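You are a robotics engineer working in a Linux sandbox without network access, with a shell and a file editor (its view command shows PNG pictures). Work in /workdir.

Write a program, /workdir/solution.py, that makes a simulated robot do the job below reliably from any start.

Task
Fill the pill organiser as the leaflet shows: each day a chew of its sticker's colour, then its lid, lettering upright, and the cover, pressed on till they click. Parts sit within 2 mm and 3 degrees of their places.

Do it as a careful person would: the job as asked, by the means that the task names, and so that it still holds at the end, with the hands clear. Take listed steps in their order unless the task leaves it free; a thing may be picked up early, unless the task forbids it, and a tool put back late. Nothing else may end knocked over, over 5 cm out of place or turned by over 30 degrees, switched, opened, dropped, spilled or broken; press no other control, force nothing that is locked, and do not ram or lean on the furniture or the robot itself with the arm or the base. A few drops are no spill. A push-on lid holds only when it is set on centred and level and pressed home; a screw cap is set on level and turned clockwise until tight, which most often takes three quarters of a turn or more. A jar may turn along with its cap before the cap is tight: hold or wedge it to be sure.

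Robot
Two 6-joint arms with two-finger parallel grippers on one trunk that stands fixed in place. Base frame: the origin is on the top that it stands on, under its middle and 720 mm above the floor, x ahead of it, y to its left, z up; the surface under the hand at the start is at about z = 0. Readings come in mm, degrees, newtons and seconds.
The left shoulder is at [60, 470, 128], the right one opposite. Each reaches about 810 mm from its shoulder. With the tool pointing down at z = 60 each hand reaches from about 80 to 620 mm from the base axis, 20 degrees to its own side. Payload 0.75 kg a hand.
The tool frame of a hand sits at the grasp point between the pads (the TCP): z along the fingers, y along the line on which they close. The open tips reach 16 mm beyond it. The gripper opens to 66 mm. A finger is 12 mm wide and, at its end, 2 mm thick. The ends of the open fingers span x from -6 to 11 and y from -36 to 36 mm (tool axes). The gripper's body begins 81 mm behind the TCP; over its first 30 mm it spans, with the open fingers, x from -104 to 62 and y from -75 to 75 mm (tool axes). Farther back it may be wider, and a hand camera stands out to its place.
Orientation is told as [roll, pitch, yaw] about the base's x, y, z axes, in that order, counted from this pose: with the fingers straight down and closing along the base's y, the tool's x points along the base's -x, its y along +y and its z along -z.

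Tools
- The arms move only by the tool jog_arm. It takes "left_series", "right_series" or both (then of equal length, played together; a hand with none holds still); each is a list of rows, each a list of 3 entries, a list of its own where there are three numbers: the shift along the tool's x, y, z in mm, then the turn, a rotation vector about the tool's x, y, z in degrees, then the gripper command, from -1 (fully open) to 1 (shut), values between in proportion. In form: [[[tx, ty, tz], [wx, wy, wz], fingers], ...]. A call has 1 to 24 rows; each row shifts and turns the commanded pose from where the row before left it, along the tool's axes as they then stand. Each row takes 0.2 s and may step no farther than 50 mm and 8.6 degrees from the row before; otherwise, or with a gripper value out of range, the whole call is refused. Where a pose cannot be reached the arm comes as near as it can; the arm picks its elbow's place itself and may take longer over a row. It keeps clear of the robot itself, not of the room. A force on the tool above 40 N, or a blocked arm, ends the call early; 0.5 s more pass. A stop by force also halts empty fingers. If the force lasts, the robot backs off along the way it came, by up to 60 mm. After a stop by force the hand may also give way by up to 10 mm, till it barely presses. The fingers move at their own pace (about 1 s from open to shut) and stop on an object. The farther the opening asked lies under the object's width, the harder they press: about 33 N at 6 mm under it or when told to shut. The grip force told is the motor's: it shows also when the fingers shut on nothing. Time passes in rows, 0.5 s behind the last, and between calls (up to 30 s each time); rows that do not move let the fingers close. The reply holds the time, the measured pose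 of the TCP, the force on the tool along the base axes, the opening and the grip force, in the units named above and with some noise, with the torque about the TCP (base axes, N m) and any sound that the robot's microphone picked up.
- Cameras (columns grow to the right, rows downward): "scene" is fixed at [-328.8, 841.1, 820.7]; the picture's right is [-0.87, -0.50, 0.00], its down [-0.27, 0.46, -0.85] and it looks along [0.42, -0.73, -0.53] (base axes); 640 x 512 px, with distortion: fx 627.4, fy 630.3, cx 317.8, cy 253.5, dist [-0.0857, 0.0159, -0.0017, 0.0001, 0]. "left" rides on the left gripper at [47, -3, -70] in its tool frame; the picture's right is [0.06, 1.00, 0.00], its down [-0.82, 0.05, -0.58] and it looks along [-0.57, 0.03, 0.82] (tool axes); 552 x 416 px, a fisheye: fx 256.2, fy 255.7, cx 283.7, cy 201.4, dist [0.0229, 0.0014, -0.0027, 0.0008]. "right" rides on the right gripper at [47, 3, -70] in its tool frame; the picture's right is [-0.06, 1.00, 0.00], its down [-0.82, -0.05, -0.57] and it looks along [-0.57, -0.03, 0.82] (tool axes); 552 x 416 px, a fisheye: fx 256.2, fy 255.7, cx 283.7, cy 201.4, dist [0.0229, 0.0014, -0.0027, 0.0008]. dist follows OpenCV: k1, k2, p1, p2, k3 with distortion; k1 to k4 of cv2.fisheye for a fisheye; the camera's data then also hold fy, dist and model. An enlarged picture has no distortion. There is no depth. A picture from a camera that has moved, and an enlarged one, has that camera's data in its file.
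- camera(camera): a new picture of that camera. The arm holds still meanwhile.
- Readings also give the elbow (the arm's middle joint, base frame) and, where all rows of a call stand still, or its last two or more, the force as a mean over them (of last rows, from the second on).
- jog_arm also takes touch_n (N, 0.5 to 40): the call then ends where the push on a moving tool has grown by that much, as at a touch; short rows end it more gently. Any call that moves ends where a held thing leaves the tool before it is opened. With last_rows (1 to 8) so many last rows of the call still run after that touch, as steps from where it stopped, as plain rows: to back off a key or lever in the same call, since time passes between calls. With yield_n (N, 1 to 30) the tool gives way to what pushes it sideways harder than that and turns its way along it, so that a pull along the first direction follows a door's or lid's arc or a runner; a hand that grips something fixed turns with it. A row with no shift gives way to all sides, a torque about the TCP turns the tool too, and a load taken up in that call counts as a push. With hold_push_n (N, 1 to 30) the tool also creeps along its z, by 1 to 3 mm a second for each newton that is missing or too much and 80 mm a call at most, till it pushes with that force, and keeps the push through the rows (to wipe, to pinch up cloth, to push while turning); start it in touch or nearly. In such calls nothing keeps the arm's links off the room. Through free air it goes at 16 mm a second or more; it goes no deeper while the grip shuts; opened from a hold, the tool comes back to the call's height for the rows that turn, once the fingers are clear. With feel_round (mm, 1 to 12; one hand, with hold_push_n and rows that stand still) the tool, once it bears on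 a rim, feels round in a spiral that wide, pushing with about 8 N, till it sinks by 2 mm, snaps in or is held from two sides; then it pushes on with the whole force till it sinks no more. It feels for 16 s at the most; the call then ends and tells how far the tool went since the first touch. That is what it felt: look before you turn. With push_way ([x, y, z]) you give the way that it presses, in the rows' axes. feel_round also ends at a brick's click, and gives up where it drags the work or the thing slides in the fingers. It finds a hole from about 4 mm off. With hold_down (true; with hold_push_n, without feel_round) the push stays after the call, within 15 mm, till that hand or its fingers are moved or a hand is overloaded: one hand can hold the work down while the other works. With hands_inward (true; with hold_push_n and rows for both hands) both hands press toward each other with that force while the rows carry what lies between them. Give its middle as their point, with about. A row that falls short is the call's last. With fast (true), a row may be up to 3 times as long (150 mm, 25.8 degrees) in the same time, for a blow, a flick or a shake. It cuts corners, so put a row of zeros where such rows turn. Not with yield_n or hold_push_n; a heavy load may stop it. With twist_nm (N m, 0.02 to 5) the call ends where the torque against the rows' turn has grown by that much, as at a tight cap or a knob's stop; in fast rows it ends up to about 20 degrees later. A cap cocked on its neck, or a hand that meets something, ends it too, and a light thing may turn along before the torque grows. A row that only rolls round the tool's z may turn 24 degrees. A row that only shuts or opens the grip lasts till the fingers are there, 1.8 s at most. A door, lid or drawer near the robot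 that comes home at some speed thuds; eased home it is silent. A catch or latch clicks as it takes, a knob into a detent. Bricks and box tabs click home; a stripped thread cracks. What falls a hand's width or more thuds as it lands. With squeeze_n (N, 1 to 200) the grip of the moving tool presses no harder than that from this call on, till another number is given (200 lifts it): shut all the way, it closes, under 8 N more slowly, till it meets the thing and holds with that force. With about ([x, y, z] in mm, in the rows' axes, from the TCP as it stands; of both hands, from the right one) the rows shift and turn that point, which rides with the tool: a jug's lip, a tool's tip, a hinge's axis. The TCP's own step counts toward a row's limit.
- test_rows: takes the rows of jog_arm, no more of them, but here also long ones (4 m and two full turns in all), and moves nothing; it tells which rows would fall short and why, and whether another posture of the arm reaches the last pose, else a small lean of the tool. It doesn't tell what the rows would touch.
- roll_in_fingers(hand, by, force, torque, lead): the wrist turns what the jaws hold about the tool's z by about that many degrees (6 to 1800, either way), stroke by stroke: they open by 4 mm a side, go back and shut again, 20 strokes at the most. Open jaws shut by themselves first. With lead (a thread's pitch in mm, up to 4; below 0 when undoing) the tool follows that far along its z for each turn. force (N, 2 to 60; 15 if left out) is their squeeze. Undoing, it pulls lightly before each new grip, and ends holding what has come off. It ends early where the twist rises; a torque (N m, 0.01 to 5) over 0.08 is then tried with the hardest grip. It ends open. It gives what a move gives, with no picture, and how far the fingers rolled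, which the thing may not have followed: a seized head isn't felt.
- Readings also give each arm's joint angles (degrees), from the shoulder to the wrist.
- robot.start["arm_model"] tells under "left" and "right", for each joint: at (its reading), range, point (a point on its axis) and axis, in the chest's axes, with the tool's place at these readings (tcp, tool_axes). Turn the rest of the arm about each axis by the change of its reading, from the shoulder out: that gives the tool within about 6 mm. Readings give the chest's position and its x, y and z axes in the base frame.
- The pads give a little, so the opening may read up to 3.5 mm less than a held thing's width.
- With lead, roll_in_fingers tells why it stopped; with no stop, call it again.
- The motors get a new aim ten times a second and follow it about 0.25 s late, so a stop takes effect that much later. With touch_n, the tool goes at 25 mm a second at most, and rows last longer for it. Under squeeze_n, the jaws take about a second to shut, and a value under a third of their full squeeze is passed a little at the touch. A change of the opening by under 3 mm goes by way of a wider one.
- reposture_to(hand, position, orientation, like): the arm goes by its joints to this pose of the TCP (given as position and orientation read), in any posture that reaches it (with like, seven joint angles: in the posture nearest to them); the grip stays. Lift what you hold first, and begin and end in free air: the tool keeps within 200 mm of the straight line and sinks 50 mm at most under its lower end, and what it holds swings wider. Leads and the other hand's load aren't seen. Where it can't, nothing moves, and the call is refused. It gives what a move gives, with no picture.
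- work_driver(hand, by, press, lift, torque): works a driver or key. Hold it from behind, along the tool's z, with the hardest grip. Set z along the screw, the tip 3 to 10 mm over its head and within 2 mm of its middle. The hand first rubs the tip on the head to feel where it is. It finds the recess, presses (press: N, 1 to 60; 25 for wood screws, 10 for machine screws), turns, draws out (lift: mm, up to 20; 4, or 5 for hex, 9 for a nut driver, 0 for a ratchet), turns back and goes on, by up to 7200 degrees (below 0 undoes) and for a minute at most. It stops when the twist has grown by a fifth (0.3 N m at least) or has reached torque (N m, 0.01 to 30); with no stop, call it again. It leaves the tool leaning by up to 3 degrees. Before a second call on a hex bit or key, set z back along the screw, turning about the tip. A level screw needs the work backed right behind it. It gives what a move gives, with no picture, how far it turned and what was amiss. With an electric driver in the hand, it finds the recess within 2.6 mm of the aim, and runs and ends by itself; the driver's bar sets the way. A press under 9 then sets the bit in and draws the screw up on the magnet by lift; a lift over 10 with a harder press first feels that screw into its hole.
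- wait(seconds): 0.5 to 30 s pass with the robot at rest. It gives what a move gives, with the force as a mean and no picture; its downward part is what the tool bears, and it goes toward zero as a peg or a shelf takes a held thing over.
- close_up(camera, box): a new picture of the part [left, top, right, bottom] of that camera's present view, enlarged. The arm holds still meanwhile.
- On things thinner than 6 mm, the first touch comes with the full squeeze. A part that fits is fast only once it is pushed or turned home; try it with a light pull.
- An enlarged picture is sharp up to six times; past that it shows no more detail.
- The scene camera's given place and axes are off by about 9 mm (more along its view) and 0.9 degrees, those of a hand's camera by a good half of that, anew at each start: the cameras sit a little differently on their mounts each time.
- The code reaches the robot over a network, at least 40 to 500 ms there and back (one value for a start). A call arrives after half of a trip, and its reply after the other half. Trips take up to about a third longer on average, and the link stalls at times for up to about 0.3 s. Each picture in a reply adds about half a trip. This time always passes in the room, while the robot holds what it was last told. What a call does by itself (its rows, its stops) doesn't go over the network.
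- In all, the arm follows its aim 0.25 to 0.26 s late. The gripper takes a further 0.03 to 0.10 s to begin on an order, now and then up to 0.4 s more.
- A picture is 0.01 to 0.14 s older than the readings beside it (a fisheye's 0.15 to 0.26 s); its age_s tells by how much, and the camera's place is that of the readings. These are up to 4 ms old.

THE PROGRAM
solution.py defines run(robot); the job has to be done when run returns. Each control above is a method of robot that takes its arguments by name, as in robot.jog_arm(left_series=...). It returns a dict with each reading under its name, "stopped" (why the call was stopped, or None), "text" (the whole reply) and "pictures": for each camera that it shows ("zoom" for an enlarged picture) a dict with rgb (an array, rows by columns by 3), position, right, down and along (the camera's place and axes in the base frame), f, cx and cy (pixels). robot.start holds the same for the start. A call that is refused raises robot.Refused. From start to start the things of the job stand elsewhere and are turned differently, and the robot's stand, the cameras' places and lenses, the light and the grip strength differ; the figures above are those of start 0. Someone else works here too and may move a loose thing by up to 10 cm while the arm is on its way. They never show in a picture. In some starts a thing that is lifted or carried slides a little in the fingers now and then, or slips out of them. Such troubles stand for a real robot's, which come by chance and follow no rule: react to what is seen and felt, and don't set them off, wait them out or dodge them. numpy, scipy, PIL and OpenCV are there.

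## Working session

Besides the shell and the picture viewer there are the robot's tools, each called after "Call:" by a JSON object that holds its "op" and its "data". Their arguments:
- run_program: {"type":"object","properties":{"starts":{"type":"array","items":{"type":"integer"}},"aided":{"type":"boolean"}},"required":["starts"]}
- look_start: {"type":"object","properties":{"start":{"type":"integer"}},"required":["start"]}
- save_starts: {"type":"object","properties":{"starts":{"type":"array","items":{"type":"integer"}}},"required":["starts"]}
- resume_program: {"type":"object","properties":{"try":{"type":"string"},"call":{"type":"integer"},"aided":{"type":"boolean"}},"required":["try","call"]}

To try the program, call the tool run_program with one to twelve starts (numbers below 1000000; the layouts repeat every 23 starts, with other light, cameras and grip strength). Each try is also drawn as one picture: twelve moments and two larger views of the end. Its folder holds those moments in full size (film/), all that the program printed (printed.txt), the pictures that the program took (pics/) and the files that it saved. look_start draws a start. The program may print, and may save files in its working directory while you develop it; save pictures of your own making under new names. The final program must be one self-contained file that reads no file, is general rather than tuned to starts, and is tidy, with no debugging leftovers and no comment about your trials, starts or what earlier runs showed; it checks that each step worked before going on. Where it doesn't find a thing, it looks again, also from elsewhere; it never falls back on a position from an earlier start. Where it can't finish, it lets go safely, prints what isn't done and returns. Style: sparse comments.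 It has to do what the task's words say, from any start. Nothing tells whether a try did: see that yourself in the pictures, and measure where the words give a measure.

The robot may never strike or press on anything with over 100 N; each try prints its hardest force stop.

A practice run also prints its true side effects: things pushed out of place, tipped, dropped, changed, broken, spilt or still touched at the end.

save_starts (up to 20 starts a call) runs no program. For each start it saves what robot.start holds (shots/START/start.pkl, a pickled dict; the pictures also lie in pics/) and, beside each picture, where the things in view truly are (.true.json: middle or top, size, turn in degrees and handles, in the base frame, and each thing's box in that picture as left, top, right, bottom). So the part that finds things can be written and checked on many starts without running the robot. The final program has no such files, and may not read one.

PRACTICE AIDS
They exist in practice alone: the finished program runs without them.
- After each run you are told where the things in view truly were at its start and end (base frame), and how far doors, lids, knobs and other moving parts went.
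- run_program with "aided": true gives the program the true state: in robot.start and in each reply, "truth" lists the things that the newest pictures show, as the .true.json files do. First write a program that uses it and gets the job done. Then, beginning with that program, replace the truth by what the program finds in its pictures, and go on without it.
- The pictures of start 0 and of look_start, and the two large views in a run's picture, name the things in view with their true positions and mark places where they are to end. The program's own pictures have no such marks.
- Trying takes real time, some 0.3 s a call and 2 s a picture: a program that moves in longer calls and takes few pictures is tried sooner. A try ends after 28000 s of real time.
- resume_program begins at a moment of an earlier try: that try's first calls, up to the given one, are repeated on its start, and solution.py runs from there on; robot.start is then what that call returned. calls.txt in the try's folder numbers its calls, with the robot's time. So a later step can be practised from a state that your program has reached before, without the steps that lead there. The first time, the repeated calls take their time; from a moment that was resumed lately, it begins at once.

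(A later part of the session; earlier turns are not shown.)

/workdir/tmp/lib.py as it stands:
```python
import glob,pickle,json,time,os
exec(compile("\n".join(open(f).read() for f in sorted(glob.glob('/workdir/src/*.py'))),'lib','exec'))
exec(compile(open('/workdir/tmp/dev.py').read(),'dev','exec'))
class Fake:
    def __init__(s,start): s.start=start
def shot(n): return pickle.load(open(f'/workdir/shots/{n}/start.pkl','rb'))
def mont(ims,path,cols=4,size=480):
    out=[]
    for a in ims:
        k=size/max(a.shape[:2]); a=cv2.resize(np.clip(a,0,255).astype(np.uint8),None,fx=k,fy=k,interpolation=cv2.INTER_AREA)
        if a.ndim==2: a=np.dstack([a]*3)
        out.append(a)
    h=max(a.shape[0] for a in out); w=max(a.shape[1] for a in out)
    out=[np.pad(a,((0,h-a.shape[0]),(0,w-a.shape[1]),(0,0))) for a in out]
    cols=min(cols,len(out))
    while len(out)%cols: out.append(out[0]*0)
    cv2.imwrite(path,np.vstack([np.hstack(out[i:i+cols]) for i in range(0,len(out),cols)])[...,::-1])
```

```bash
cd /workdir && cat runs/057_start119/printed.txt | tail -20; tail -n 130 runs/057_start119/calls.txt | cut -c1-200; cat tmp/rp3.py; cat tmp/trace.py
```

```text
Stopped: too many tries at one step have failed
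Not done: Tuesday's lid; Wednesday's lid; Thursday's lid; Friday's lid; Saturday's lid; Sunday's lid; the cover
428 651.8 s jog_arm
429 654.4 s jog_arm
430 660.5 s jog_arm
431 661.7 s jog_arm
432 661.9 s test_rows
433 667.2 s jog_arm
434 667.3 s camera
435 668.0 s test_rows
436 668.1 s close_up
437 670.3 s jog_arm
438 670.5 s close_up
439 672.3 s jog_arm
440 673.8 s jog_arm
441 675.4 s jog_arm
442 677.1 s jog_arm
443 678.7 s jog_arm
444 678.9 s close_up
445 681.6 s jog_arm
446 687.1 s jog_arm
447 687.2 s close_up
448 689.6 s jog_arm
449 689.8 s close_up
450 691.7 s jog_arm
451 693.4 s jog_arm
452 695.0 s jog_arm
453 696.7 s jog_arm
454 698.3 s jog_arm
455 700.0 s jog_arm
456 701.7 s jog_arm
457 703.3 s jog_arm
458 705.0 s jog_arm
459 705.1 s close_up
460 707.1 s jog_arm
461 707.2 s close_up
462 708.5 s jog_arm
463 708.7 s close_up
464 711.6 s jog_arm
465 711.8 s close_up
466 712.7 s test_rows
467 715.5 s jog_arm
468 715.7 s camera
469 716.3 s test_rows
470 716.5 s close_up
471 718.5 s jog_arm
472 718.6 s close_up
473 720.4 s jog_arm
474 721.9 s jog_arm
475 723.5 s jog_arm
476 725.0 s jog_arm
477 730.5 s jog_arm
478 734.1 s jog_arm
479 734.3 s close_up
480 736.0 s jog_arm
481 737.7 s jog_arm
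482 739.4 s jog_arm
483 741.0 s jog_arm
484 742.7 s jog_arm
485 744.4 s jog_arm
486 746.0 s jog_arm
487 747.7 s jog_arm
488 749.4 s jog_arm
489 750.6 s jog_arm
490 752.6 s jog_arm
491 753.9 s jog_arm
492 756.3 s jog_arm
493 757.8 s jog_arm
494 757.9 s close_up
495 761.4 s test_rows
496 764.7 s test_rows
497 768.0 s test_rows
498 771.4 s test_rows
499 774.7 s test_rows
500 778.1 s test_rows
501 781.8 s test_rows
502 785.4 s test_rows
503 789.0 s test_rows
504 792.4 s test_rows
505 796.0 s test_rows
506 799.6 s test_rows
507 803.2 s test_rows
508 806.7 s test_rows
509 810.1 s test_rows
510 813.7 s test_rows
511 817.4 s test_rows
512 821.1 s test_rows
513 824.8 s test_rows
514 828.7 s test_rows
515 832.4 s test_rows
516 836.1 s test_rows
517 840.0 s test_rows
518 843.6 s test_rows
519 847.3 s test_rows
520 850.7 s test_rows
521 854.5 s test_rows
522 858.4 s test_rows
523 862.3 s test_rows
524 866.3 s test_rows
525 870.6 s test_rows
526 874.7 s test_rows
527 879.0 s test_rows
528 883.3 s test_rows
529 887.5 s test_rows
530 891.8 s test_rows
531 895.9 s test_rows
532 900.3 s test_rows
533 904.7 s test_rows
534 905.5 s test_rows
535 909.9 s test_rows
536 914.3 s test_rows
537 918.7 s test_rows
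538 923.1 s test_rows
539 927.6 s test_rows
540 931.9 s test_rows
541 936.1 s test_rows
542 940.5 s test_rows
543 944.7 s test_rows
544 948.9 s test_rows
545 952.9 s test_rows
546 957.3 s test_rows
547 958.1 s test_rows
548 962.8 s test_rows
549 967.7 s test_rows
550 972.5 s test_rows
551 977.4 s test_rows
552 982.3 s test_rows
553 986.5 s test_rows
554 990.8 s test_rows
555 992.3 s jog_arm
556 994.8 s jog_arm
557 999.6 s jog_arm
# replays a run with the present sources, prints chosen trace lines
exec(open('/workdir/tmp/lib.py').read())
exec(open('/workdir/tmp/trace.py').read())
import sys,re
flush=lambda:EYES.clear()
class Done(BaseException): pass
class Replay:
    Refused=KeyError
    def __init__(s,log,n): s.L=log[:n]; s.start=log[0][2]; s.log=[log[0]]
    def __getattr__(s,n):
        def f(**k):
            if len(s.log)>=len(s.L) or s.L[len(s.log)][0]!=n: raise Done
            s.log.append(s.L[len(s.log)]); r=s.log[-1][2]; return {**r,'pictures':{c:{**p,'rgb':cv2.imdecode(p['rgb'],1)} for c,p in r['pictures'].items()}}
        return f
R=Replay(pickle.load(open(f'runs/{sys.argv[1]}/log.pkl','rb')),10000)
m0=resource.getrusage(0).ru_maxrss//1024
try: _run(R)
except (Done,KeyboardInterrupt): pass
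_print(sys.argv[1],len(R.log),len(R.L),'MB',m0,resource.getrusage(0).ru_maxrss//1024,'views',len(JOB[0].table.views))
for i,l in enumerate(TR):
    if re.search(sys.argv[2],l): _print(TR[i-1][:50],l[:150])
# development wrapper: writes trace.txt and overlays, prints little
import resource
_run=run; TR=[]; EYES=[]; JOB=[]; STOP_AFTER=None; DIAG=True
def tr(*a): TR.append(f'[{len(JOB[0].robot.log)-1 if JOB else 0}] '+' '.join(str(x) for x in a))
_print=print
def print(*a): tr('PRINT',*a); _print(f'[{len(JOB[0].robot.log)-1}]',*[str(x)[:150] for x in a])
_Fi=Fit.__init__
def _fi(s,eye,shape,guess,*a,**k):
    _Fi(s,eye,shape,guess,*a,**k); s.guess=guess; eye.__dict__.setdefault('fits',{})[getattr(shape,'__name__','')]=s
Fit.__init__=_fi
_look=Arm.look
def _lk(s,*a):
    if JOB[0].table: flush()
    e=_look(s,*a); e.n=len(s.robot.log)-1; EYES.append(e); return e
def flush():
    for e in EYES: cv2.imwrite(f'o{e.n:04d}.jpg',draw(e,getattr(e,'fits',{}).values(),str(e.n))[...,::-1])
    EYES.clear(); open('trace.txt','w').write('\n'.join(TR)+'\n')
Arm.look=_lk
def wrapm(cls,name,after):
    f=getattr(cls,name)
    def g(s,*a,**k):
        r=f(s,*a,**k); after(s,r,*a,**k); return r
    setattr(cls,name,g)
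def truths(job,key):
    for n,k,r in job.robot.log[::-1]:
        if r.get('truth') and n in('camera','close_up'): return [t for t in r['truth'] if key in t['name']]
    return []
def ftxt(f): return 'none' if f is None else f'{f.share:.2f} {f.count} {vec(pose(-f.pivot)@inv(f.guess)@f.pose@pose(f.pivot))}'
wrapm(Job,'measure',lambda s,r,eye,part,*a,**k:tr('  measure',part,ftxt(r)))
wrapm(Lettering,'match',lambda s,r,eye,guess,*a:tr('  letter',f'{r[1]:.2f}',vec(pose((0,0,-s.top))@inv(guess)@r[0]@pose((0,0,s.top)))))
wrapm(Job,'sight_organiser',lambda s,r,eye,*a,**k:tr('  org',r is not None,ftxt(eye.fits['organiser_edges'])))
wrapm(Job,'sight',lambda s,r,seat,*a,**k:tr('  on seat',vec(inv(r@seat)@s.arm.hand@s.held.grip)))
wrapm(Arm,'settle',lambda s,r,*a,**k:tr('  settle',round(r,2)))
wrapm(Planner,'plan',lambda s,r,*a:tr('PLAN',r[0],r[1].arm.side,(r[1].across,round(r[1].tilt)),vec(r[2])[[0,1,5]],'->',vec(r[3])[[0,1,2,5]]))
wrapm(Arm,'can_travel',lambda s,r,*a:r or tr('  REFUSED',s.side,s.robot.log[-1][2]['text'][:120].replace('\n',' ')))
wrapm(Job,'still_there',lambda s,r,part:r or tr('  MOVED',part,part in s.table.parts,vec(part.place)[[0,1,5]]))
wrapm(Job,'grip',lambda s,r,part:tr('  grip',part,s.arm.gap,vec(part.hold.grasp@part.grip)))
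wrapm(Job,'survey',lambda s,r:tr('SURVEY',vec(s.organiser),s.table.colours,[(str(p),*[int(v) for v in p.place[:2,3]],round(float(p.weight),2)) for p in s.table.parts]))
RES=[]
wrapm(Arm,'find_fingers',lambda s,r,e:tr('  FINGERS',s.side,round(s.fingers_seen,2),vec(inv(s.told_mount)@s.mount)))
_fg=Arm.fingers
def _fing(s,*a,**k):
    h=s.hand; r=_fg(s,*a,**k); tr('  fingers',round(s.opening,1),'gap',s.gap,'moved',vec(pose(-TIP)@inv(h)@s.hand@pose(TIP)),'elbow',int(s.q[2]/DEG)); return r
Arm.fingers=_fing
_rec=Job.recover; NREC=[0]; MAXREC=5
def _recover(s):
    NREC[0]+=1
    if NREC[0]>MAXREC: raise KeyboardInterrupt('too many troubles')
    _rec(s)
Job.recover=_recover
_tour=Job.tour; NT=[0]; MAXT=4
def _tr(s,*a):
    NT[0]+=1; tr('TOUR',NT[0])
    if NT[0]>MAXT: raise KeyboardInterrupt('too many tours')
    return _tour(s,*a)
Job.tour=_tr
def _insp(s,r,part,seat):
    day=round(3-seat[1,3]/PITCH); up=s.tip_height(r[0])>40
    o=truths(s,'pill org'); t=''; r=r[1]
    if o:
        O=flat(*o[0]['centre'][:2],0,(o[0]['yaw']+90)*DEG); c=apply(O@seat,(0,0,0))
        ts=sorted(truths(s,part.kind.name),key=lambda t:np.hypot(*(t['centre'][:2]-c[:2])))
        if ts: t=f"truth {(np.array(ts[0]['centre'])-[*c[:2],0])@(O@seat)[:3,:3]} yaw {wrap(ts[0]['yaw']-o[0]['yaw'],90):.0f} tilt {ts[0].get('tilt')}"
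    tr('SEEN' if up else '  seen',part,day,None if r is None else vec(r),t); RES.append(f"{part.kind.name[0] if up else 'i'}{day}:"+('?' if r is None else f"{np.hypot(*r[:2,3]):.1f}/{abs(heading(r))/DEG:.1f}"))
wrapm(Job,'inspect',_insp)
def _att(s,r,part,seat):
    day=round(3-seat[1,3]/PITCH); tr('DONE',part.kind.name,day)
wrapm(Job,'seated',_att)
wrapm(Job,'examine',lambda s,r,part,spot:tr('EXAMINE',part,spot,None if r is None else vec(r),[(t['name'],t['centre'],t.get('tilt')) for t in truths(s,part.kind.name) if np.linalg.norm(t['centre']-spot)<40]))
wrapm(Job,'close_in',lambda s,r,part:tr('  close_in',vec(part.place)))
wrapm(Job,'put_down',lambda s,r,place:tr('PUT DOWN',vec(place)))
wrapm(Job,'reach_in',lambda s,r,*a:tr('REACHED IN',round(s.tip_height(r[0]),1)))
wrapm(Planner,'righting',lambda s,r,part:tr('RIGHTING',r.arm.side,r.width,r.opening,vec(part.place@r.grasp@pose(TIP,DOWN)),'turns',laid(part.kind,inv(r.grasp))[1]))
_ms=match_silhouettes
def match_silhouettes(kind,views,*a):
    r=_ms(kind,views,*a); tr('  silhouettes',len(views),round(r[1],2)); return r
_tf=to_floor
def to_floor(part,found,seat,cam):
    r=_tf(part,found,seat,cam); tr('  to_floor',round((inv(seat)@found)[2,3],1),round(part.lettering.scale,3)); return r
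_ji=Job.__init__
def _jinit(s,r): _ji(s,r); JOB.append(s); SETUP(s)
Job.__init__=_jinit
def SETUP(job): pass
_work=Job.work
def work(s):
    try: _work(s)
    except Impasse: raise
    except Exception: _print(traceback.format_exc()[-600:]); raise
Job.work=work
def run(robot):
    R=Rec(robot)
    def hook(n,k,r):
        if r.get('stopped') or r.get('heard'): tr('  EVENT',r.get('heard'),str(r.get('stopped'))[:130])
    R.hook=hook; t0=time.time()
    try: _run(R)
    except BaseException: _print(traceback.format_exc()[-400:])
    finally:
        _print(' '.join(r for r in RES if r[0] in 'ci' or '?' in r),'left',len(JOB[0].steps),'calls',len(R.log),'clock',[r['clock'] for _,_,r in R.log if 'clock' in r][-1],'real',int(time.time()-t0),'MB',resource.getrusage(0).ru_maxrss//1024)
        flush()
        R.save()
wrapm(Planner,'overview',lambda s,r,p:tr('OVERVIEW',vec(inv(p.place)@r@pose(p.hold.arm.mount[:3,3],DOWN)),round(strain(p.hold.arm,r),1)))
wrapm(Job,'cover_there',lambda s,r,part:tr('COVER THERE',r,vec(part.place)))
wrapm(Job,'snap_on',lambda s,r,place,*a:tr('  SNAP',r,s.held,vec(inv(place)@s.arm.hand@s.held.grip)))
wrapm(Job,'push_home',lambda s,r,part:tr('PUSHED',part,s.clicks,s.clicks_due))
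_ce=cover_ends
def cover_ends(eye,place):
    r=_ce(eye,place); tr('  ends',[int(v) for v in r]); return r
```

View /workdir/runs/057_start119/film.png

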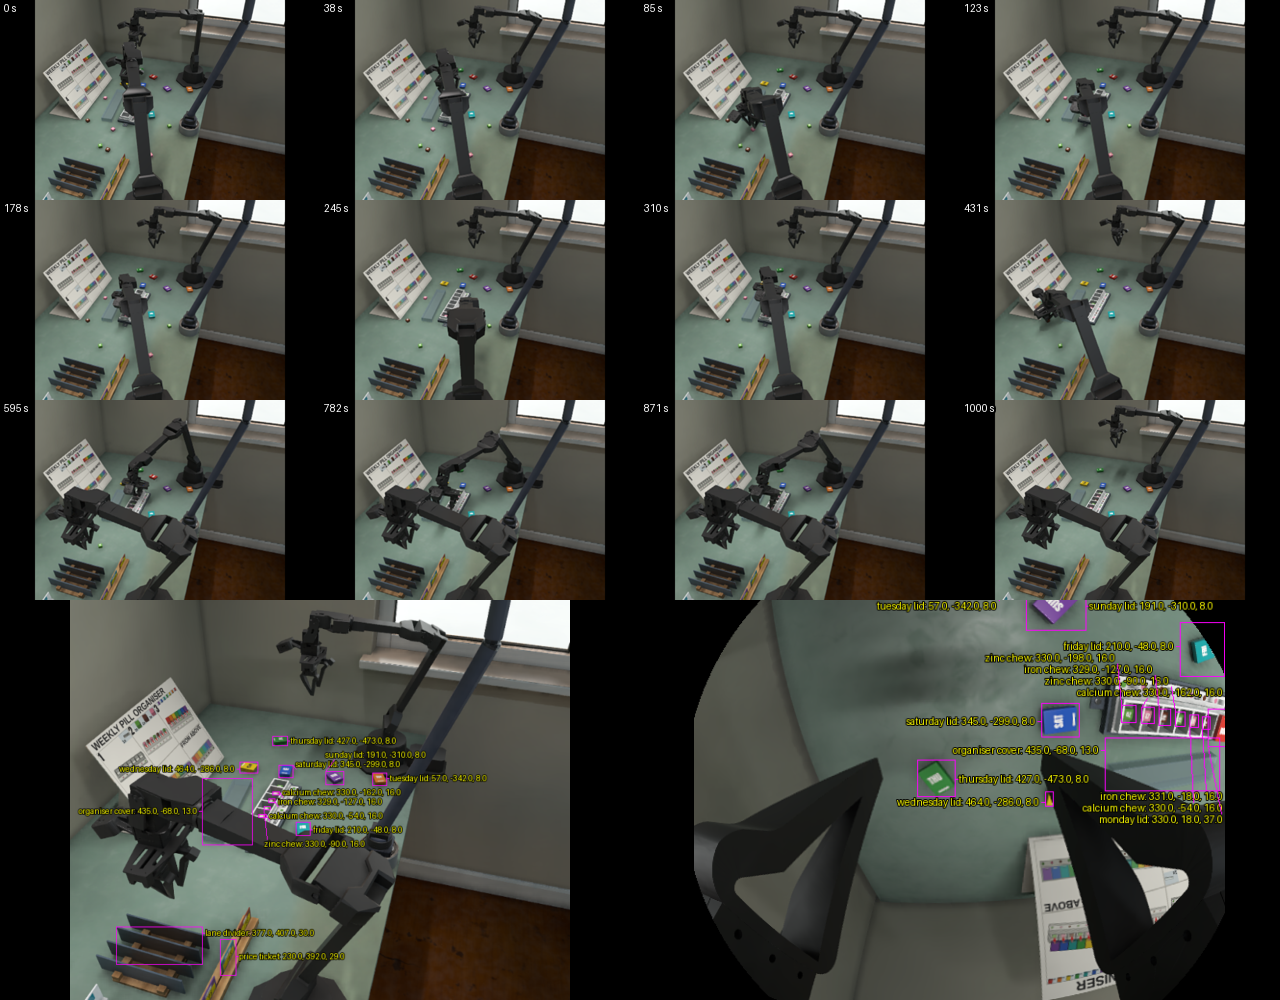

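```bash
cd /workdir && cat src/57_plan.py; ls runs/057_start119
```

```text
# ---------------------------------------------------------------- planning

TILTS, STEEPEST = (0, 8, -8, 15, -15, 22, -22, 30, -30, 37, -37), (-47, 39)
# Tilt, sideways lean and play between the fingers, for taking a fallen part.
TO_TURN = [(tilt, 0, 11) for tilt in STEEPEST]
IN_THE_OPEN = TO_TURN + [(tilt, 0, play) for tilt in (0, 15, -15, 30, -30) for play in (11, 5)]
IN_A_CELL = [(tilt, lean, 3.2) for tilt in (0, 12, -12) for lean in (0, 4, -4, 8, -8, 12, -12)]


class Hold:
    """An arm, and its hand's pose in a part's frame."""

    def __init__(self, arm, tips, width, play):
        self.arm, self.width, self.opening = arm, width, min(66, width + play)
        self.grasp = tips @ pose(axes=DOWN) @ pose(-TIP)
        self.points = apply(self.grasp, hand_points(self.opening))
        self.tilt, self.across = np.degrees(np.arcsin(-tips[2, 0].clip(-1, 1))), abs(tips[1, 1]) < 0.5


def plain_hold(arm, kind, yaw, tilt):
    """A hold for a standing part. On a lid the fingers stay above the plug, and a steep hold is off its middle."""
    across, shift, depth = yaw % 180 == 90, 0, kind.depth
    if kind is LID and abs(tilt) >= 30:
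        shift = np.sign(tilt) * (abs(tilt) - 29)
    elif kind is LID and not across:
        depth -= 5 * abs(np.sin(tilt * DEG))
    tips = flat(0, 0, kind.top - depth, yaw * DEG) @ pose((shift, 0, 0), turn((0, tilt * DEG, 0)))
    return Hold(arm, tips, kind.size[0 if across else 1], 13)


def odd_holds(arm, kind, place, styles):
    up = place[2, :3]
    for k, sign in itertools.product(range(3 if kind is CHEW else 2), (1, -1)):
        y = sign * np.eye(3)[k]
        if abs(y @ up) < 0.6:
            x = unit(np.cross(y, up))
            for tilt, lean, play in styles:
                axes = np.c_[x, y, np.cross(x, y)] @ turn((0, tilt * DEG, 0)) @ turn((lean * DEG, 0, 0))
                surface = np.min(kind.size / 2 / (np.abs(axes[:, 2]) + 1e-9))
                for back in {max(0, min(1.5, surface - 4)), max(0, surface - 3.6)}:
                    yield Hold(arm, pose(kind.middle + back * axes[:, 2], axes), kind.size[k], play)


def laid(kind, grip):
    """How a hand with this grip can lay a part on the table, and how many quarter turns that is from upright."""
    for face in np.vstack([np.eye(3)[::-1], -np.eye(3)]):
        x, y, z = grip[:3, :3] @ face
        tilt = np.degrees(np.arctan2(x, -z))
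        if abs(y) < 0.5 and STEEPEST[0] - 10 < tilt < STEEPEST[1] + 10:
            place = pose(axes=turn((0, np.clip(tilt, *STEEPEST) * DEG, 0)) @ DOWN) @ grip
            points = apply(place, vertices(kind.solid))
            return pose(-np.r_[points.mean(0)[:2], points[:, 2].min()]) @ place, 1 - face[2]


def outlook(x, y, z, yaw, pitch):
    return flat(x, y, z, yaw * DEG) @ pose(axes=turn((0, pitch * DEG, 0)) @ DOWN)


def strain(arm, hand):
    """How awkward a pose is for the arm, and how near it brings the elbow, the wrist or the hand to a wall."""
    q, above = arm.posture(hand), arm.posture(raised(hand, 15), 6 * DEG)
    if q is None or above is None:
        return np.inf
    elbow, roll, body = q[2] / DEG, abs(q[5]) / DEG, apply(hand, (0, 0, -70))[:2]
    cramp = max(0, 182 - np.linalg.norm(body - arm.shoulder[:2])) / 3 + max(0, 100 - np.linalg.norm(body)) / 10
    joints = np.abs(arm.chain(q)[2][:, 1])
    cramp += max(0, joints[2] - abs(arm.shoulder[1]) - 30) ** 2 / 100
    cramp += max(0, max(joints[4] + 70, np.abs(apply(hand, BODY)[:, 1]).max()) + 25 - arm.wall) ** 2 / 25
    return max(0, 52 - elbow) ** 2 / 45 + max(0, elbow - 145) ** 2 / 30 + max(0, roll - 150) / 10 + cramp


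class Planner:
    def __init__(self, arms, table):
        self.arms, self.table, self.shunned = arms, table, []
        self.holds = {kind: [plain_hold(arm, kind, yaw, tilt) for arm in arms for yaw in yaws for tilt in TILTS]
                      for kind, yaws in ((CHEW, [0]), (LID, [0, 90, 180, 270]), (COVER, [0, 180]))}

    def shun(self, arm, hand, cost):
        self.shunned.append((arm, inv(hand), cost))

    def cost(self, arm, hand):
        return strain(arm, hand) + sum(cost for other, back, cost in self.shunned
                                       if other is arm and np.abs(unstep(back @ hand) / spread(6, 4)).max() < 1)

    def takes(self, part):
        """For each hold, its cost and the best of the part's like poses."""
        found = [(hold, place, cost) for hold in self.holds[part.kind] for place in part.kind.alike(part.place)
                 if (cost := self.cost(hold.arm, place @ hold.grasp)) < np.inf]
        risks = self.table.risk(np.array([apply(place, hold.points) for hold, place, _ in found]), part) if found else []
        ways = [(hold, (cost + risk + abs(hold.tilt) / 25, place)) for (hold, place, cost), risk in zip(found, risks)]
        return dict(sorted(ways, key=lambda way: -way[1][0]))

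    def gives(self, kind, seat):
        """The same for the seat. A camera that stands out beyond the organiser's end sees little of it."""
        middle, ways = self.table.reckoning.organiser[:2, 3], []
        for hold in self.holds[kind]:
            if kind.lean[0] <= round(hold.tilt) <= kind.lean[1] and not hold.across:
                for place in kind.alike(seat)[::max(1, kind.turns // 2)]:
                    blind = np.linalg.norm(apply(place @ hold.grasp, (47, 0, -70))[:2] - middle) > 135
                    if (cost := self.cost(hold.arm, place @ hold.grasp)) < np.inf:
                        ways.append((hold, (cost + 1.5 * blind + abs(hold.tilt) / 25, place)))
        return dict(sorted(ways, key=lambda way: -way[1][0]))

    def plan(self, parts, seat):
        """The part, its hold, and its poses where it lies and where it goes: its seat or a resting place."""
        kind = parts[0].kind
        gives, takes = self.gives(kind, seat), {part: self.takes(part) for part in parts}
        direct = [(cost + gives[hold][0] - part.place[1, 3] / 300, part, hold, place, gives[hold][1])
                  for part in parts for hold, (cost, place) in takes[part].items() if hold in gives]
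        best = min(direct, key=lambda way: way[0], default=(np.inf,))
        easiest = min([(cost, k) for k, part in enumerate(parts) for cost, _ in takes[part].values()], default=None)
        if kind is not COVER and easiest and gives and best[0] > easiest[0] + min(cost for cost, _ in gives.values()) + 3.5:
            part = parts[easiest[1]]
            best = min(best, self.relay(part, takes[part], gives), key=lambda way: way[0])
        if best[0] == np.inf:
            raise Impasse(f"the {parts[0]} is out of reach")
        return best[1:]

    def rests(self, part):
        for rank, spot in enumerate(self.table.free_spots(part)):
            for yaw in np.arange(0, 360, 45) * DEG:
                yield rank / 5, flat(*spot, yaw)

    def relay(self, part, takes, gives):
        """A place to put the part down, from which it can be taken to its seat."""
        takes, gives = (sorted(ways.items(), key=lambda way: way[1][0])[:4] for ways in (takes, gives))
        best = (np.inf,)
        for extra, rest in self.rests(part):
            there, onward = ([cost + self.cost(hold.arm, rest @ hold.grasp) for hold, (cost, _) in ways]
                             for ways in (takes, gives))
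            hold, (_, place) = takes[np.argmin(there)]
            if (cost := 3 + extra + min(there) + min(onward)) < best[0]:
                best = cost, part, hold, place, rest
        return best

    def odd_takes(self, part, place, styles):
        holds = [hold for arm in self.arms for hold in odd_holds(arm, part.kind, place, styles)]
        risks = self.table.risk(np.array([apply(place, hold.points) for hold in holds]), part,
                                WALLS if styles is IN_A_CELL else ORGANISER)
        ways = []
        for hold, risk in zip(holds, risks):
            if risk < 50 and (cost := self.cost(hold.arm, place @ hold.grasp)) < np.inf:
                lie, turns = laid(part.kind, inv(hold.grasp))
                tips = hold.grasp @ pose(TIP)
                cost += np.linalg.norm(tips[:3, 3] - part.kind.middle) / 4 + 4 * (1 - (lie @ tips)[2, 2] ** 2)
                ways.append((cost + risk + 9 * turns, hold))
        return sorted(ways, key=lambda way: way[0])

    def righting(self, part):
        x, y, z = apply(inv(self.table.reckoning.organiser) @ part.place, part.kind.middle)
        sunk = abs(x - CELL_X) < 20 and abs(y) < 124 and z < RIM
        ways = self.odd_takes(part, part.place, IN_A_CELL if sunk and part.kind is CHEW else IN_THE_OPEN)
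        if not ways:
            raise Impasse(f"the {part} has fallen where the fingers cannot take it")
        return ways[0][1]

    def landings(self, part, arm, grip):
        """Poses in which to leave a held part, the best first. One that is not upright must let it be turned further."""
        lie, turns = laid(part.kind, grip)
        rests = [(extra + min(200, strain(arm, rest @ lie @ inv(grip))), rest @ lie) for extra, rest in self.rests(part)]
        risks = self.table.risk(np.array([apply(rest @ inv(grip), hand_points(arm.gap + 11)) for _, rest in rests]), part)
        rests = sorted(((cost + risk, rest) for (cost, rest), risk in zip(rests, risks)), key=lambda way: way[0])[:20]
        if turns:
            rests = [(cost + min([99] + [way[0] for way in self.odd_takes(part, rest, TO_TURN)]), rest) for cost, rest in rests]
        return [rest for _, rest in sorted(rests, key=lambda way: way[0])]

    def overview(self, cover):
        """A pose above the cover, or nearer to the robot, from which the hand's camera sees both its ends."""
        arm, place, ways = cover.hold.arm, cover.place, []
        camera, inward = arm.mount[:3, 3], -np.sign(place[:2, 3] @ place[:2, 1])
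        for yaw, pitch, x, y in itertools.product((0, 180), (0, 12, 24, 36), range(-120, 121, 30), (0, 40, 80)):
            hand = outlook(x, inward * y, 200, yaw, pitch) @ pose(-camera)
            ends, spun = apply(inv(hand), COVER_ENDS), hand[:3, 1] @ cover.hold.grasp[:3, 1] < 0
            if arm.lens.shows(apply(inv(arm.mount), ends), 15).all() and not hidden(ends, camera, finger_solids(66)).any():
                ways.append((self.cost(arm, place @ hand) + np.hypot(x, y) / 15 + 3 * spun, place @ hand))
        return min(ways, key=lambda way: way[0])[1]

    def viewpoints(self, at):
        offers = []
        for arm in self.arms:
            chosen = []
            for side in (20, 140, 260):
                slant = pose(at, turn((0, 0, side * DEG)) @ turn((0, 22 * DEG, 0)))
                hands = [slant @ outlook(0, 0, 0, roll, 15) @ pose(-TIP - (0, 0, 80)) for roll in range(0, 360, 30)]
                costs = self.table.risk(np.array([apply(hand, hand_points(66)) for hand in hands]), None)
                costs += [strain(arm, hand) + 10 * (1 + hand[2, 2]) for hand in hands]
                chosen.append((min(costs.min(), 50), hands[costs.argmin()]))
            offers.append((sum(cost for cost, _ in chosen), arm, [hand for cost, hand in chosen if cost < 50]))
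        return min(offers, key=lambda offer: offer[0])[1:]


calls.txt
film
film.png
pics
printed.txt
solution.py
```

```bash
cd /workdir && cat src/40_arm.py
```

```text
# ---------------------------------------------------------------- arms

JOINTS = [0, 1, 3, 4, 5, 6]
FRICTION = np.array([0.15, 0.65, 0.3, 0.17, 0.18, 0.22]) * DEG
JUDDER = np.array([0.04, 0.1, 0.12, 0.08, 0.1, 0.12]) * DEG
# What is learnt of an arm: joint offsets, sag of four joints, errors of the camera's mount and of the foot.
ARM_DOUBT = np.r_[np.array([1.2, 1.2, 1.5, 2, 2, 2]) * DEG, [0.002, 0.003, 0.01, 0.01],
                  spread(0.2, 0.4), spread(1.5, 0.15)]


class Arm:
    def __init__(self, robot, side):
        self.robot, self.side = robot, side
        start = robot.start
        model, chest = start["arm_model"][side], pose(start["chest position"], square_up(start["chest axes"]))
        self.zero = np.radians(model["at"])[JOINTS]
        self.limits = np.radians(model["range"])[JOINTS]
        self.points = apply(chest, model["point"])[JOINTS]
        self.axes = unit(np.array(model["axis"])[JOINTS] @ chest[:3, :3].T)
        self.tool = chest @ pose(model["tcp"], square_up(model["tool_axes"]))
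        self.shoulder, self.wall = self.points[1], np.inf
        self.errors = np.zeros(len(ARM_DOUBT))
        self.lag, self.friction = np.zeros(6), FRICTION
        self.opening, self.white, self.snaps, self.pops = 66.0, np.ones(3, np.float32), 0, 0
        self.read(start)
        self.lens = Eye(start["pictures"][side])
        self.mount = self.told_mount = inv(self.chain(self.q)[0]) @ self.lens.place
        self.fingers_seen = 0.0

    def find_fingers(self, wide):
        """Corrects the camera's mount by where it sees the fingers, if they stand out better than before."""
        def fit(eye, guess, sigma, reach):
            return Fit(eye, lambda _: finger_edges(self.gap), guess, spread(sigma, 0.2), reach, TIP, blockers=eye.blockers[:0])

        guesses = [inv(self.told_mount) @ pose((0, 0, z)) for z in range(-21, 22, 3)]
        rough = max((fit(wide, guess, 4, 14) for guess in guesses), key=lambda fit: fit.share)
        fine = fit(self.look(apply(self.hand, [(4, -45, 16), (4, 45, 16), (4, 0, -10)])), rough.pose, 2, 2)
        if fine.share > self.fingers_seen:
            self.mount, self.fingers_seen = inv(fine.pose), fine.share

    def chain(self, q):
        """The tool's pose for these joint angles, and each joint's axis and place."""
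        R, t, axes, points = np.eye(3), np.zeros(3), [], []
        for axis, point, angle in zip(self.axes, self.points, q - self.zero):
            axes.append(R @ axis)
            points.append(R @ point + t)
            r = turn(axis * angle)
            t, R = t + R @ (point - r @ point), R @ r
        return pose(t, R) @ self.tool, np.array(axes), np.array(points)

    def true(self, q, errors=None):
        """Where the hand really is when the joints read q."""
        errors = self.errors if errors is None else errors
        T, axes, points = self.chain(q)
        weights = [(2, 6, points[1:3].mean(0)), (3, 8, points[2:5:2].mean(0)), (5, 10, (points[4] + T[:3, 3]) / 2)]
        load = np.zeros(6)
        for joints, newtons, at in weights:
            arm = at - points[:joints]
            load[:joints] += newtons / 1000 * (arm[:, 0] * axes[:joints, 1] - arm[:, 1] * axes[:joints, 0])
        return step(errors[16:]) @ self.chain(q + errors[:6] + np.r_[0, errors[6:10], 0] * load)[0]

    def jacobian(self, q, point):
        _, axes, points = self.chain(q)
        return np.vstack([np.cross(axes, point - points).T, axes.T])

    def solve(self, target, q, model=None):
        q = np.array(q)
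        for _ in range(25):
            T = (model or self.true)(q)
            miss = np.r_[target[:3, 3] - T[:3, 3], unstep(target @ inv(T))[3:]]
            if np.abs(miss * [1, 1, 1, 200, 200, 200]).max() < 0.02:
                return q
            change = np.linalg.solve(self.jacobian(q, T[:3, 3]) + 1e-9 * np.eye(6), miss)
            q += change * min(1, 0.35 / np.abs(change).max())
            q[2] = max(q[2], 0.01)
        return None

    def posture(self, target, elbow=12 * DEG):
        wrist = apply(target, (0, 0, -200)) - self.shoulder
        if np.linalg.norm(wrist) > 625:
            return None
        bend = 2 * np.arccos(min(np.linalg.norm(wrist) / 606, 0.97))
        rise = np.arctan2(wrist[2], np.hypot(*wrist[:2]))
        swing = np.arctan2(wrist[1], wrist[0]) * np.sign(self.axes[0, 2])
        q = np.array([swing, 79 * DEG - rise - bend / 2, bend, 0, np.pi / 2 + rise - bend / 2, 0])
        rest = inv(self.chain(q)[0]) @ target
        q[5] = heading(rest) * np.sign(self.axes[5] @ self.tool[:3, 2])
        q = self.solve(target, q)
        if q is None:
            return None
        q[5] = wrap(q[5])
        inside = (q > self.limits[:, 0] + 4 * DEG).all() and (q < self.limits[:, 1] - 4 * DEG).all()
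        return q if inside and q[2] > elbow and abs(q[3]) < 80 * DEG else None

    def read(self, reply):
        name = self.side + "_"
        told = pose(reply[name + "position"],
                    Rotation.from_euler("xyz", reply[name + "orientation"], degrees=True).as_matrix() @ DOWN)
        self.q = self.refined(told, np.radians(reply[name + "joint angles"])[JOINTS])
        self.gap, heard = reply[name + "finger_gap"], str(reply.get("heard"))
        self.snaps, self.pops = self.snaps + heard.count("snap"), self.pops + heard.count("pop")

    def refined(self, told, q):
        """Joint angles made finer by the told pose, which has more digits."""
        T = self.chain(q)[0]
        weight = 1 / spread(0.07, 0.04)
        J = self.jacobian(q, T[:3, 3]) * weight[:, None]
        miss = np.r_[told[:3, 3] - T[:3, 3], unstep(told @ inv(T))[3:]] * weight
        return q + np.linalg.solve(J.T @ J + np.eye(6) / (0.3 * DEG) ** 2, J.T @ miss)

    @property
    def hand(self):
        return self.true(self.q)

    def camera(self, q=None, errors=None):
        errors = self.errors if errors is None else errors
        slant = pose(TIP) @ step(errors[10:16]) @ pose(-TIP)
        return self.true(self.q if q is None else q, errors) @ slant @ self.mount

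    def rows(self, commands):
        poses = [self.chain(q)[0] for q in [self.q + self.lag] + commands]
        steps = [unstep(inv(a) @ b) for a, b in zip(poses, poses[1:])]
        return [[v[:3].tolist(), np.degrees(v[3:]).tolist(), 1 - self.opening / 33] for v in steps]

    def jog(self, rows, **options):
        try:
            reply = self.robot.jog_arm(**{self.side + "_series": rows}, **options)
        except self.robot.Refused as refusal:
            raise Trouble(f"a move of the {self.side} arm was refused: {refusal}") from refusal
        self.read(reply)
        if reply["stopped"]:
            self.lag = np.zeros(6)
            raise Stop(f"the {self.side} arm was stopped: {reply['stopped']}")

    def follow(self, path):
        """Plays joint angles; each joint is led by its friction in the way it goes."""
        for first in range(0, len(path), 24):
            start, last, lead, commands = self.q, self.q, self.lag, []
            for q in path[first:first + 24]:
                going = np.abs(q - last) > 0.015 * DEG
                lead, last = np.where(going, np.sign(q - last) * self.friction, lead), np.where(going, q, last)
                commands.append(last + lead)
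            self.jog(self.rows(commands))
            self.note_lag(start, lead, commands[-1], 1.0)

    def nudge(self, q):
        """A small move. Half of the lead is taken back at its end, so that no joint creeps on later."""
        start, going = self.q, np.abs(q - self.q) > 0.015 * DEG
        q, lead = np.where(going, q, start), np.where(going, np.sign(q - start) * self.friction, self.lag)
        self.jog(self.rows([q + lead] * 3 + [q + lead / 2] * 2))
        short = np.clip((q - self.q) * np.sign(lead), -0.3 * DEG, 0.3 * DEG)
        self.friction = np.clip(self.friction + 0.15 * short * going, 0.4 * FRICTION, 1.6 * FRICTION)
        self.note_lag(start, lead, q + lead / 2, 0.5)

    def note_lag(self, start, lead, command, share):
        slid = (self.q - start) * np.sign(lead) > 0.1 * DEG
        stuck = np.clip(command - self.q, -self.friction, self.friction)
        self.lag = np.where(slid, share * np.sign(lead) * self.friction, stuck)

    def straight(self, q, target, stride):
        start = self.true(q)
        swing = unstep(inv(start) @ target)[3:]
        count = int(max(np.linalg.norm(target[:3, 3] - start[:3, 3]) / stride, np.linalg.norm(swing) / (6 * DEG))) + 1
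        path = []
        for share in np.arange(1, count + 1) / count:
            q = self.solve(pose(start[:3, 3] + share * (target[:3, 3] - start[:3, 3]),
                                start[:3, :3] @ turn(swing * share)), q)
            if q is None:
                raise Trouble(f"the {self.side} arm does not reach")
            path.append(q)
        return path

    def sweep(self, q, goal):
        poses = [self.chain(q + (goal - q) * s)[0] for s in np.linspace(0, 1, 9)]
        steps = np.array([unstep(inv(a) @ b) for a, b in zip(poses, poses[1:])])
        count = int(8 * max(np.linalg.norm(steps[:, :3], axis=1).max() / 36,
                            np.linalg.norm(steps[:, 3:], axis=1).max() / (6.5 * DEG))) + 1
        return [q + (goal - q) * k / count for k in range(1, count + 1)]

    def run(self, path):
        if path:
            before = path[-2] if len(path) > 1 else self.q
            self.follow(path[:-1] + [before + (path[-1] - before) * share for share in (0.6, 0.87, 0.97, 1)])

    def move(self, target, stride=20):
        self.run(self.straight(self.q, target, stride))

    def route(self, target, height):
        """The way up to the tips' travelling height and across, and the way down to the target."""
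        goal = self.posture(target, 4 * DEG)
        if goal is None:
            raise Trouble(f"the {self.side} arm does not reach")
        up, down = self.ascent(self.q, height), self.ascent(goal, height)
        out, back = ([path[-1]] + (self.aside(path[-1]) if np.abs(up[-1] - down[-1]).max() > 25 * DEG else [])
                     for path in (up, down))
        across = [self.ascent(q, height)[-1] for q in self.sweep(out[-1], back[-1])]
        return up[1:] + out[1:] + across + back[-2::-1], down[-2::-1]

    def ascent(self, q, height, stride=24):
        """Rises; at full stretch the hand also draws in toward the shoulder."""
        path = [q]
        while (lack := height - apply(T := self.true(path[-1]), TIP)[2]) > 1:
            inward, elbow = unit(np.r_[(self.shoulder - T[:3, 3])[:2], 0]), path[-1][2]
            for pull in (0, 0.25, 0.5, 0.85):
                q = self.solve(pose(inward * pull * stride + (0, 0, min(lack, stride))) @ T, path[-1])
                if q is not None and q[2] > min(14 * DEG, elbow - stride * DEG / 24) and abs(q[2] - elbow) < 15 * DEG:
                    break
            else:
                break
            path.append(q)
        return path

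    def aside(self, q):
        """The shortest way to where the hand has room to turn, clear of the shoulder, the trunk and the wall."""
        hand = self.true(q)
        shifts = np.array(sorted(plan_grid((0, 0), 200, 20, 0).reshape(-1, 3), key=np.linalg.norm))
        x, y, _ = (hand[:3, 3] + shifts).T
        roomy = ((np.hypot(x - self.shoulder[0], y - self.shoulder[1]) > 232) & (np.hypot(x, y) > 182)
                 & (y * np.sign(self.shoulder[1]) < self.wall - 200))
        for shift in [] if roomy[0] else shifts[roomy][:60]:
            with contextlib.suppress(Trouble):
                return self.straight(q, pose(shift) @ hand, 24)
        return []

    def travel(self, target, height, descend=True):
        across, down = self.route(target, height)
        self.run(across + down * descend)

    def lift(self, height):
        slow = self.ascent(self.q, min(height, apply(self.hand, TIP)[2] + 14), 3)
        self.run(slow[1:] + self.ascent(slow[-1], height)[1:])

    def can_travel(self, target, height):
        try:
            path = sum(self.route(target, height), [])
        except Trouble:
            return False
        rows = self.rows(path[::-(len(path) // 24 + 1)][::-1])
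        return "short" not in self.robot.test_rows(**{self.side + "_series": rows})["text"]

    def settle(self, target, point=TIP, within=0.7, slack=(0.8, 15, 25), tries=10):
        """Nudges the fewest joints that bring the point of the hand to its place in the target pose.

        slack weighs an error in height, a radian of tilt and a radian of yaw against a mm sideways.
        """
        weight = np.r_[1, 1, slack[0], slack[1], slack[1], slack[2]]
        for k in range(tries + 1):
            hand = self.hand
            at = apply(hand, point)
            miss = np.r_[apply(target, point) - at, unstep(target @ inv(hand))[3:]] * weight
            there = np.linalg.norm(miss) < within
            if (there and k) or k == tries:
                return np.linalg.norm(miss)
            J, choices = self.jacobian(self.q, at) * weight[:, None], []
            for used in list(itertools.product((0, 1), repeat=6))[1:]:
                part = J * used
                change = np.linalg.solve(part.T @ part + 3 ** 2 * np.eye(6), part.T @ miss)
                judder = JUDDER * np.where(change * self.lag > 0, 0.7, 1.2) * np.linalg.norm(part, axis=0)
                choices.append((np.sum((miss - J @ change) ** 2) + np.sum(judder ** 2), change))
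            change = min(choices, key=lambda choice: choice[0])[1]
            reach = np.abs(J @ change / weight * [1, 1, 1, 250, 250, 250]).max()
            self.nudge(self.q + change * (0 if there else min(0.9, 15 / reach)))

    def fingers(self, opening, squeeze=None):
        self.opening = float(np.clip(opening, 0, 66))
        self.jog(self.rows([self.q + self.lag] * 2), **({"squeeze_n": squeeze} if squeeze else {}))

    def press(self, force, **options):
        """A press that runs its course leaves the command deep in the work. One more push, to a stop, resets it."""
        down = -self.hand[2, :3]
        with contextlib.suppress(Stop):
            self.jog(self.rows([self.q + self.lag] * 3), hold_push_n=force, push_way=down.tolist(), **options)
            self.jog([[(3 * down).tolist(), [0, 0, 0], 1]] * 12, touch_n=8)
        self.lag = np.zeros(6)

    def look(self, points=None):
        if points is None:
            eye = Eye(self.robot.camera(camera=self.side)["pictures"][self.side])
        else:
            at = self.lens.project(apply(inv(self.camera()), points))
            low, high = np.maximum(at.min(0), (60, 0)), np.minimum(at.max(0), self.lens.size - (60, 0))
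            half = np.clip((high - low).max() / 2, 45, 150)
            middle = np.clip((low + high) / 2, half, self.lens.size - half)
            box = [int(v) for v in np.r_[middle - half, middle + half]]
            eye = Eye(self.robot.close_up(camera=self.side, box=box)["pictures"]["zoom"])
        eye.rgb /= self.white
        eye.arm, eye.q, eye.place = self, self.q, self.camera()
        eye.blockers = carried(inv(eye.place) @ self.hand, finger_solids(self.gap), 0.7)
        return eye
```

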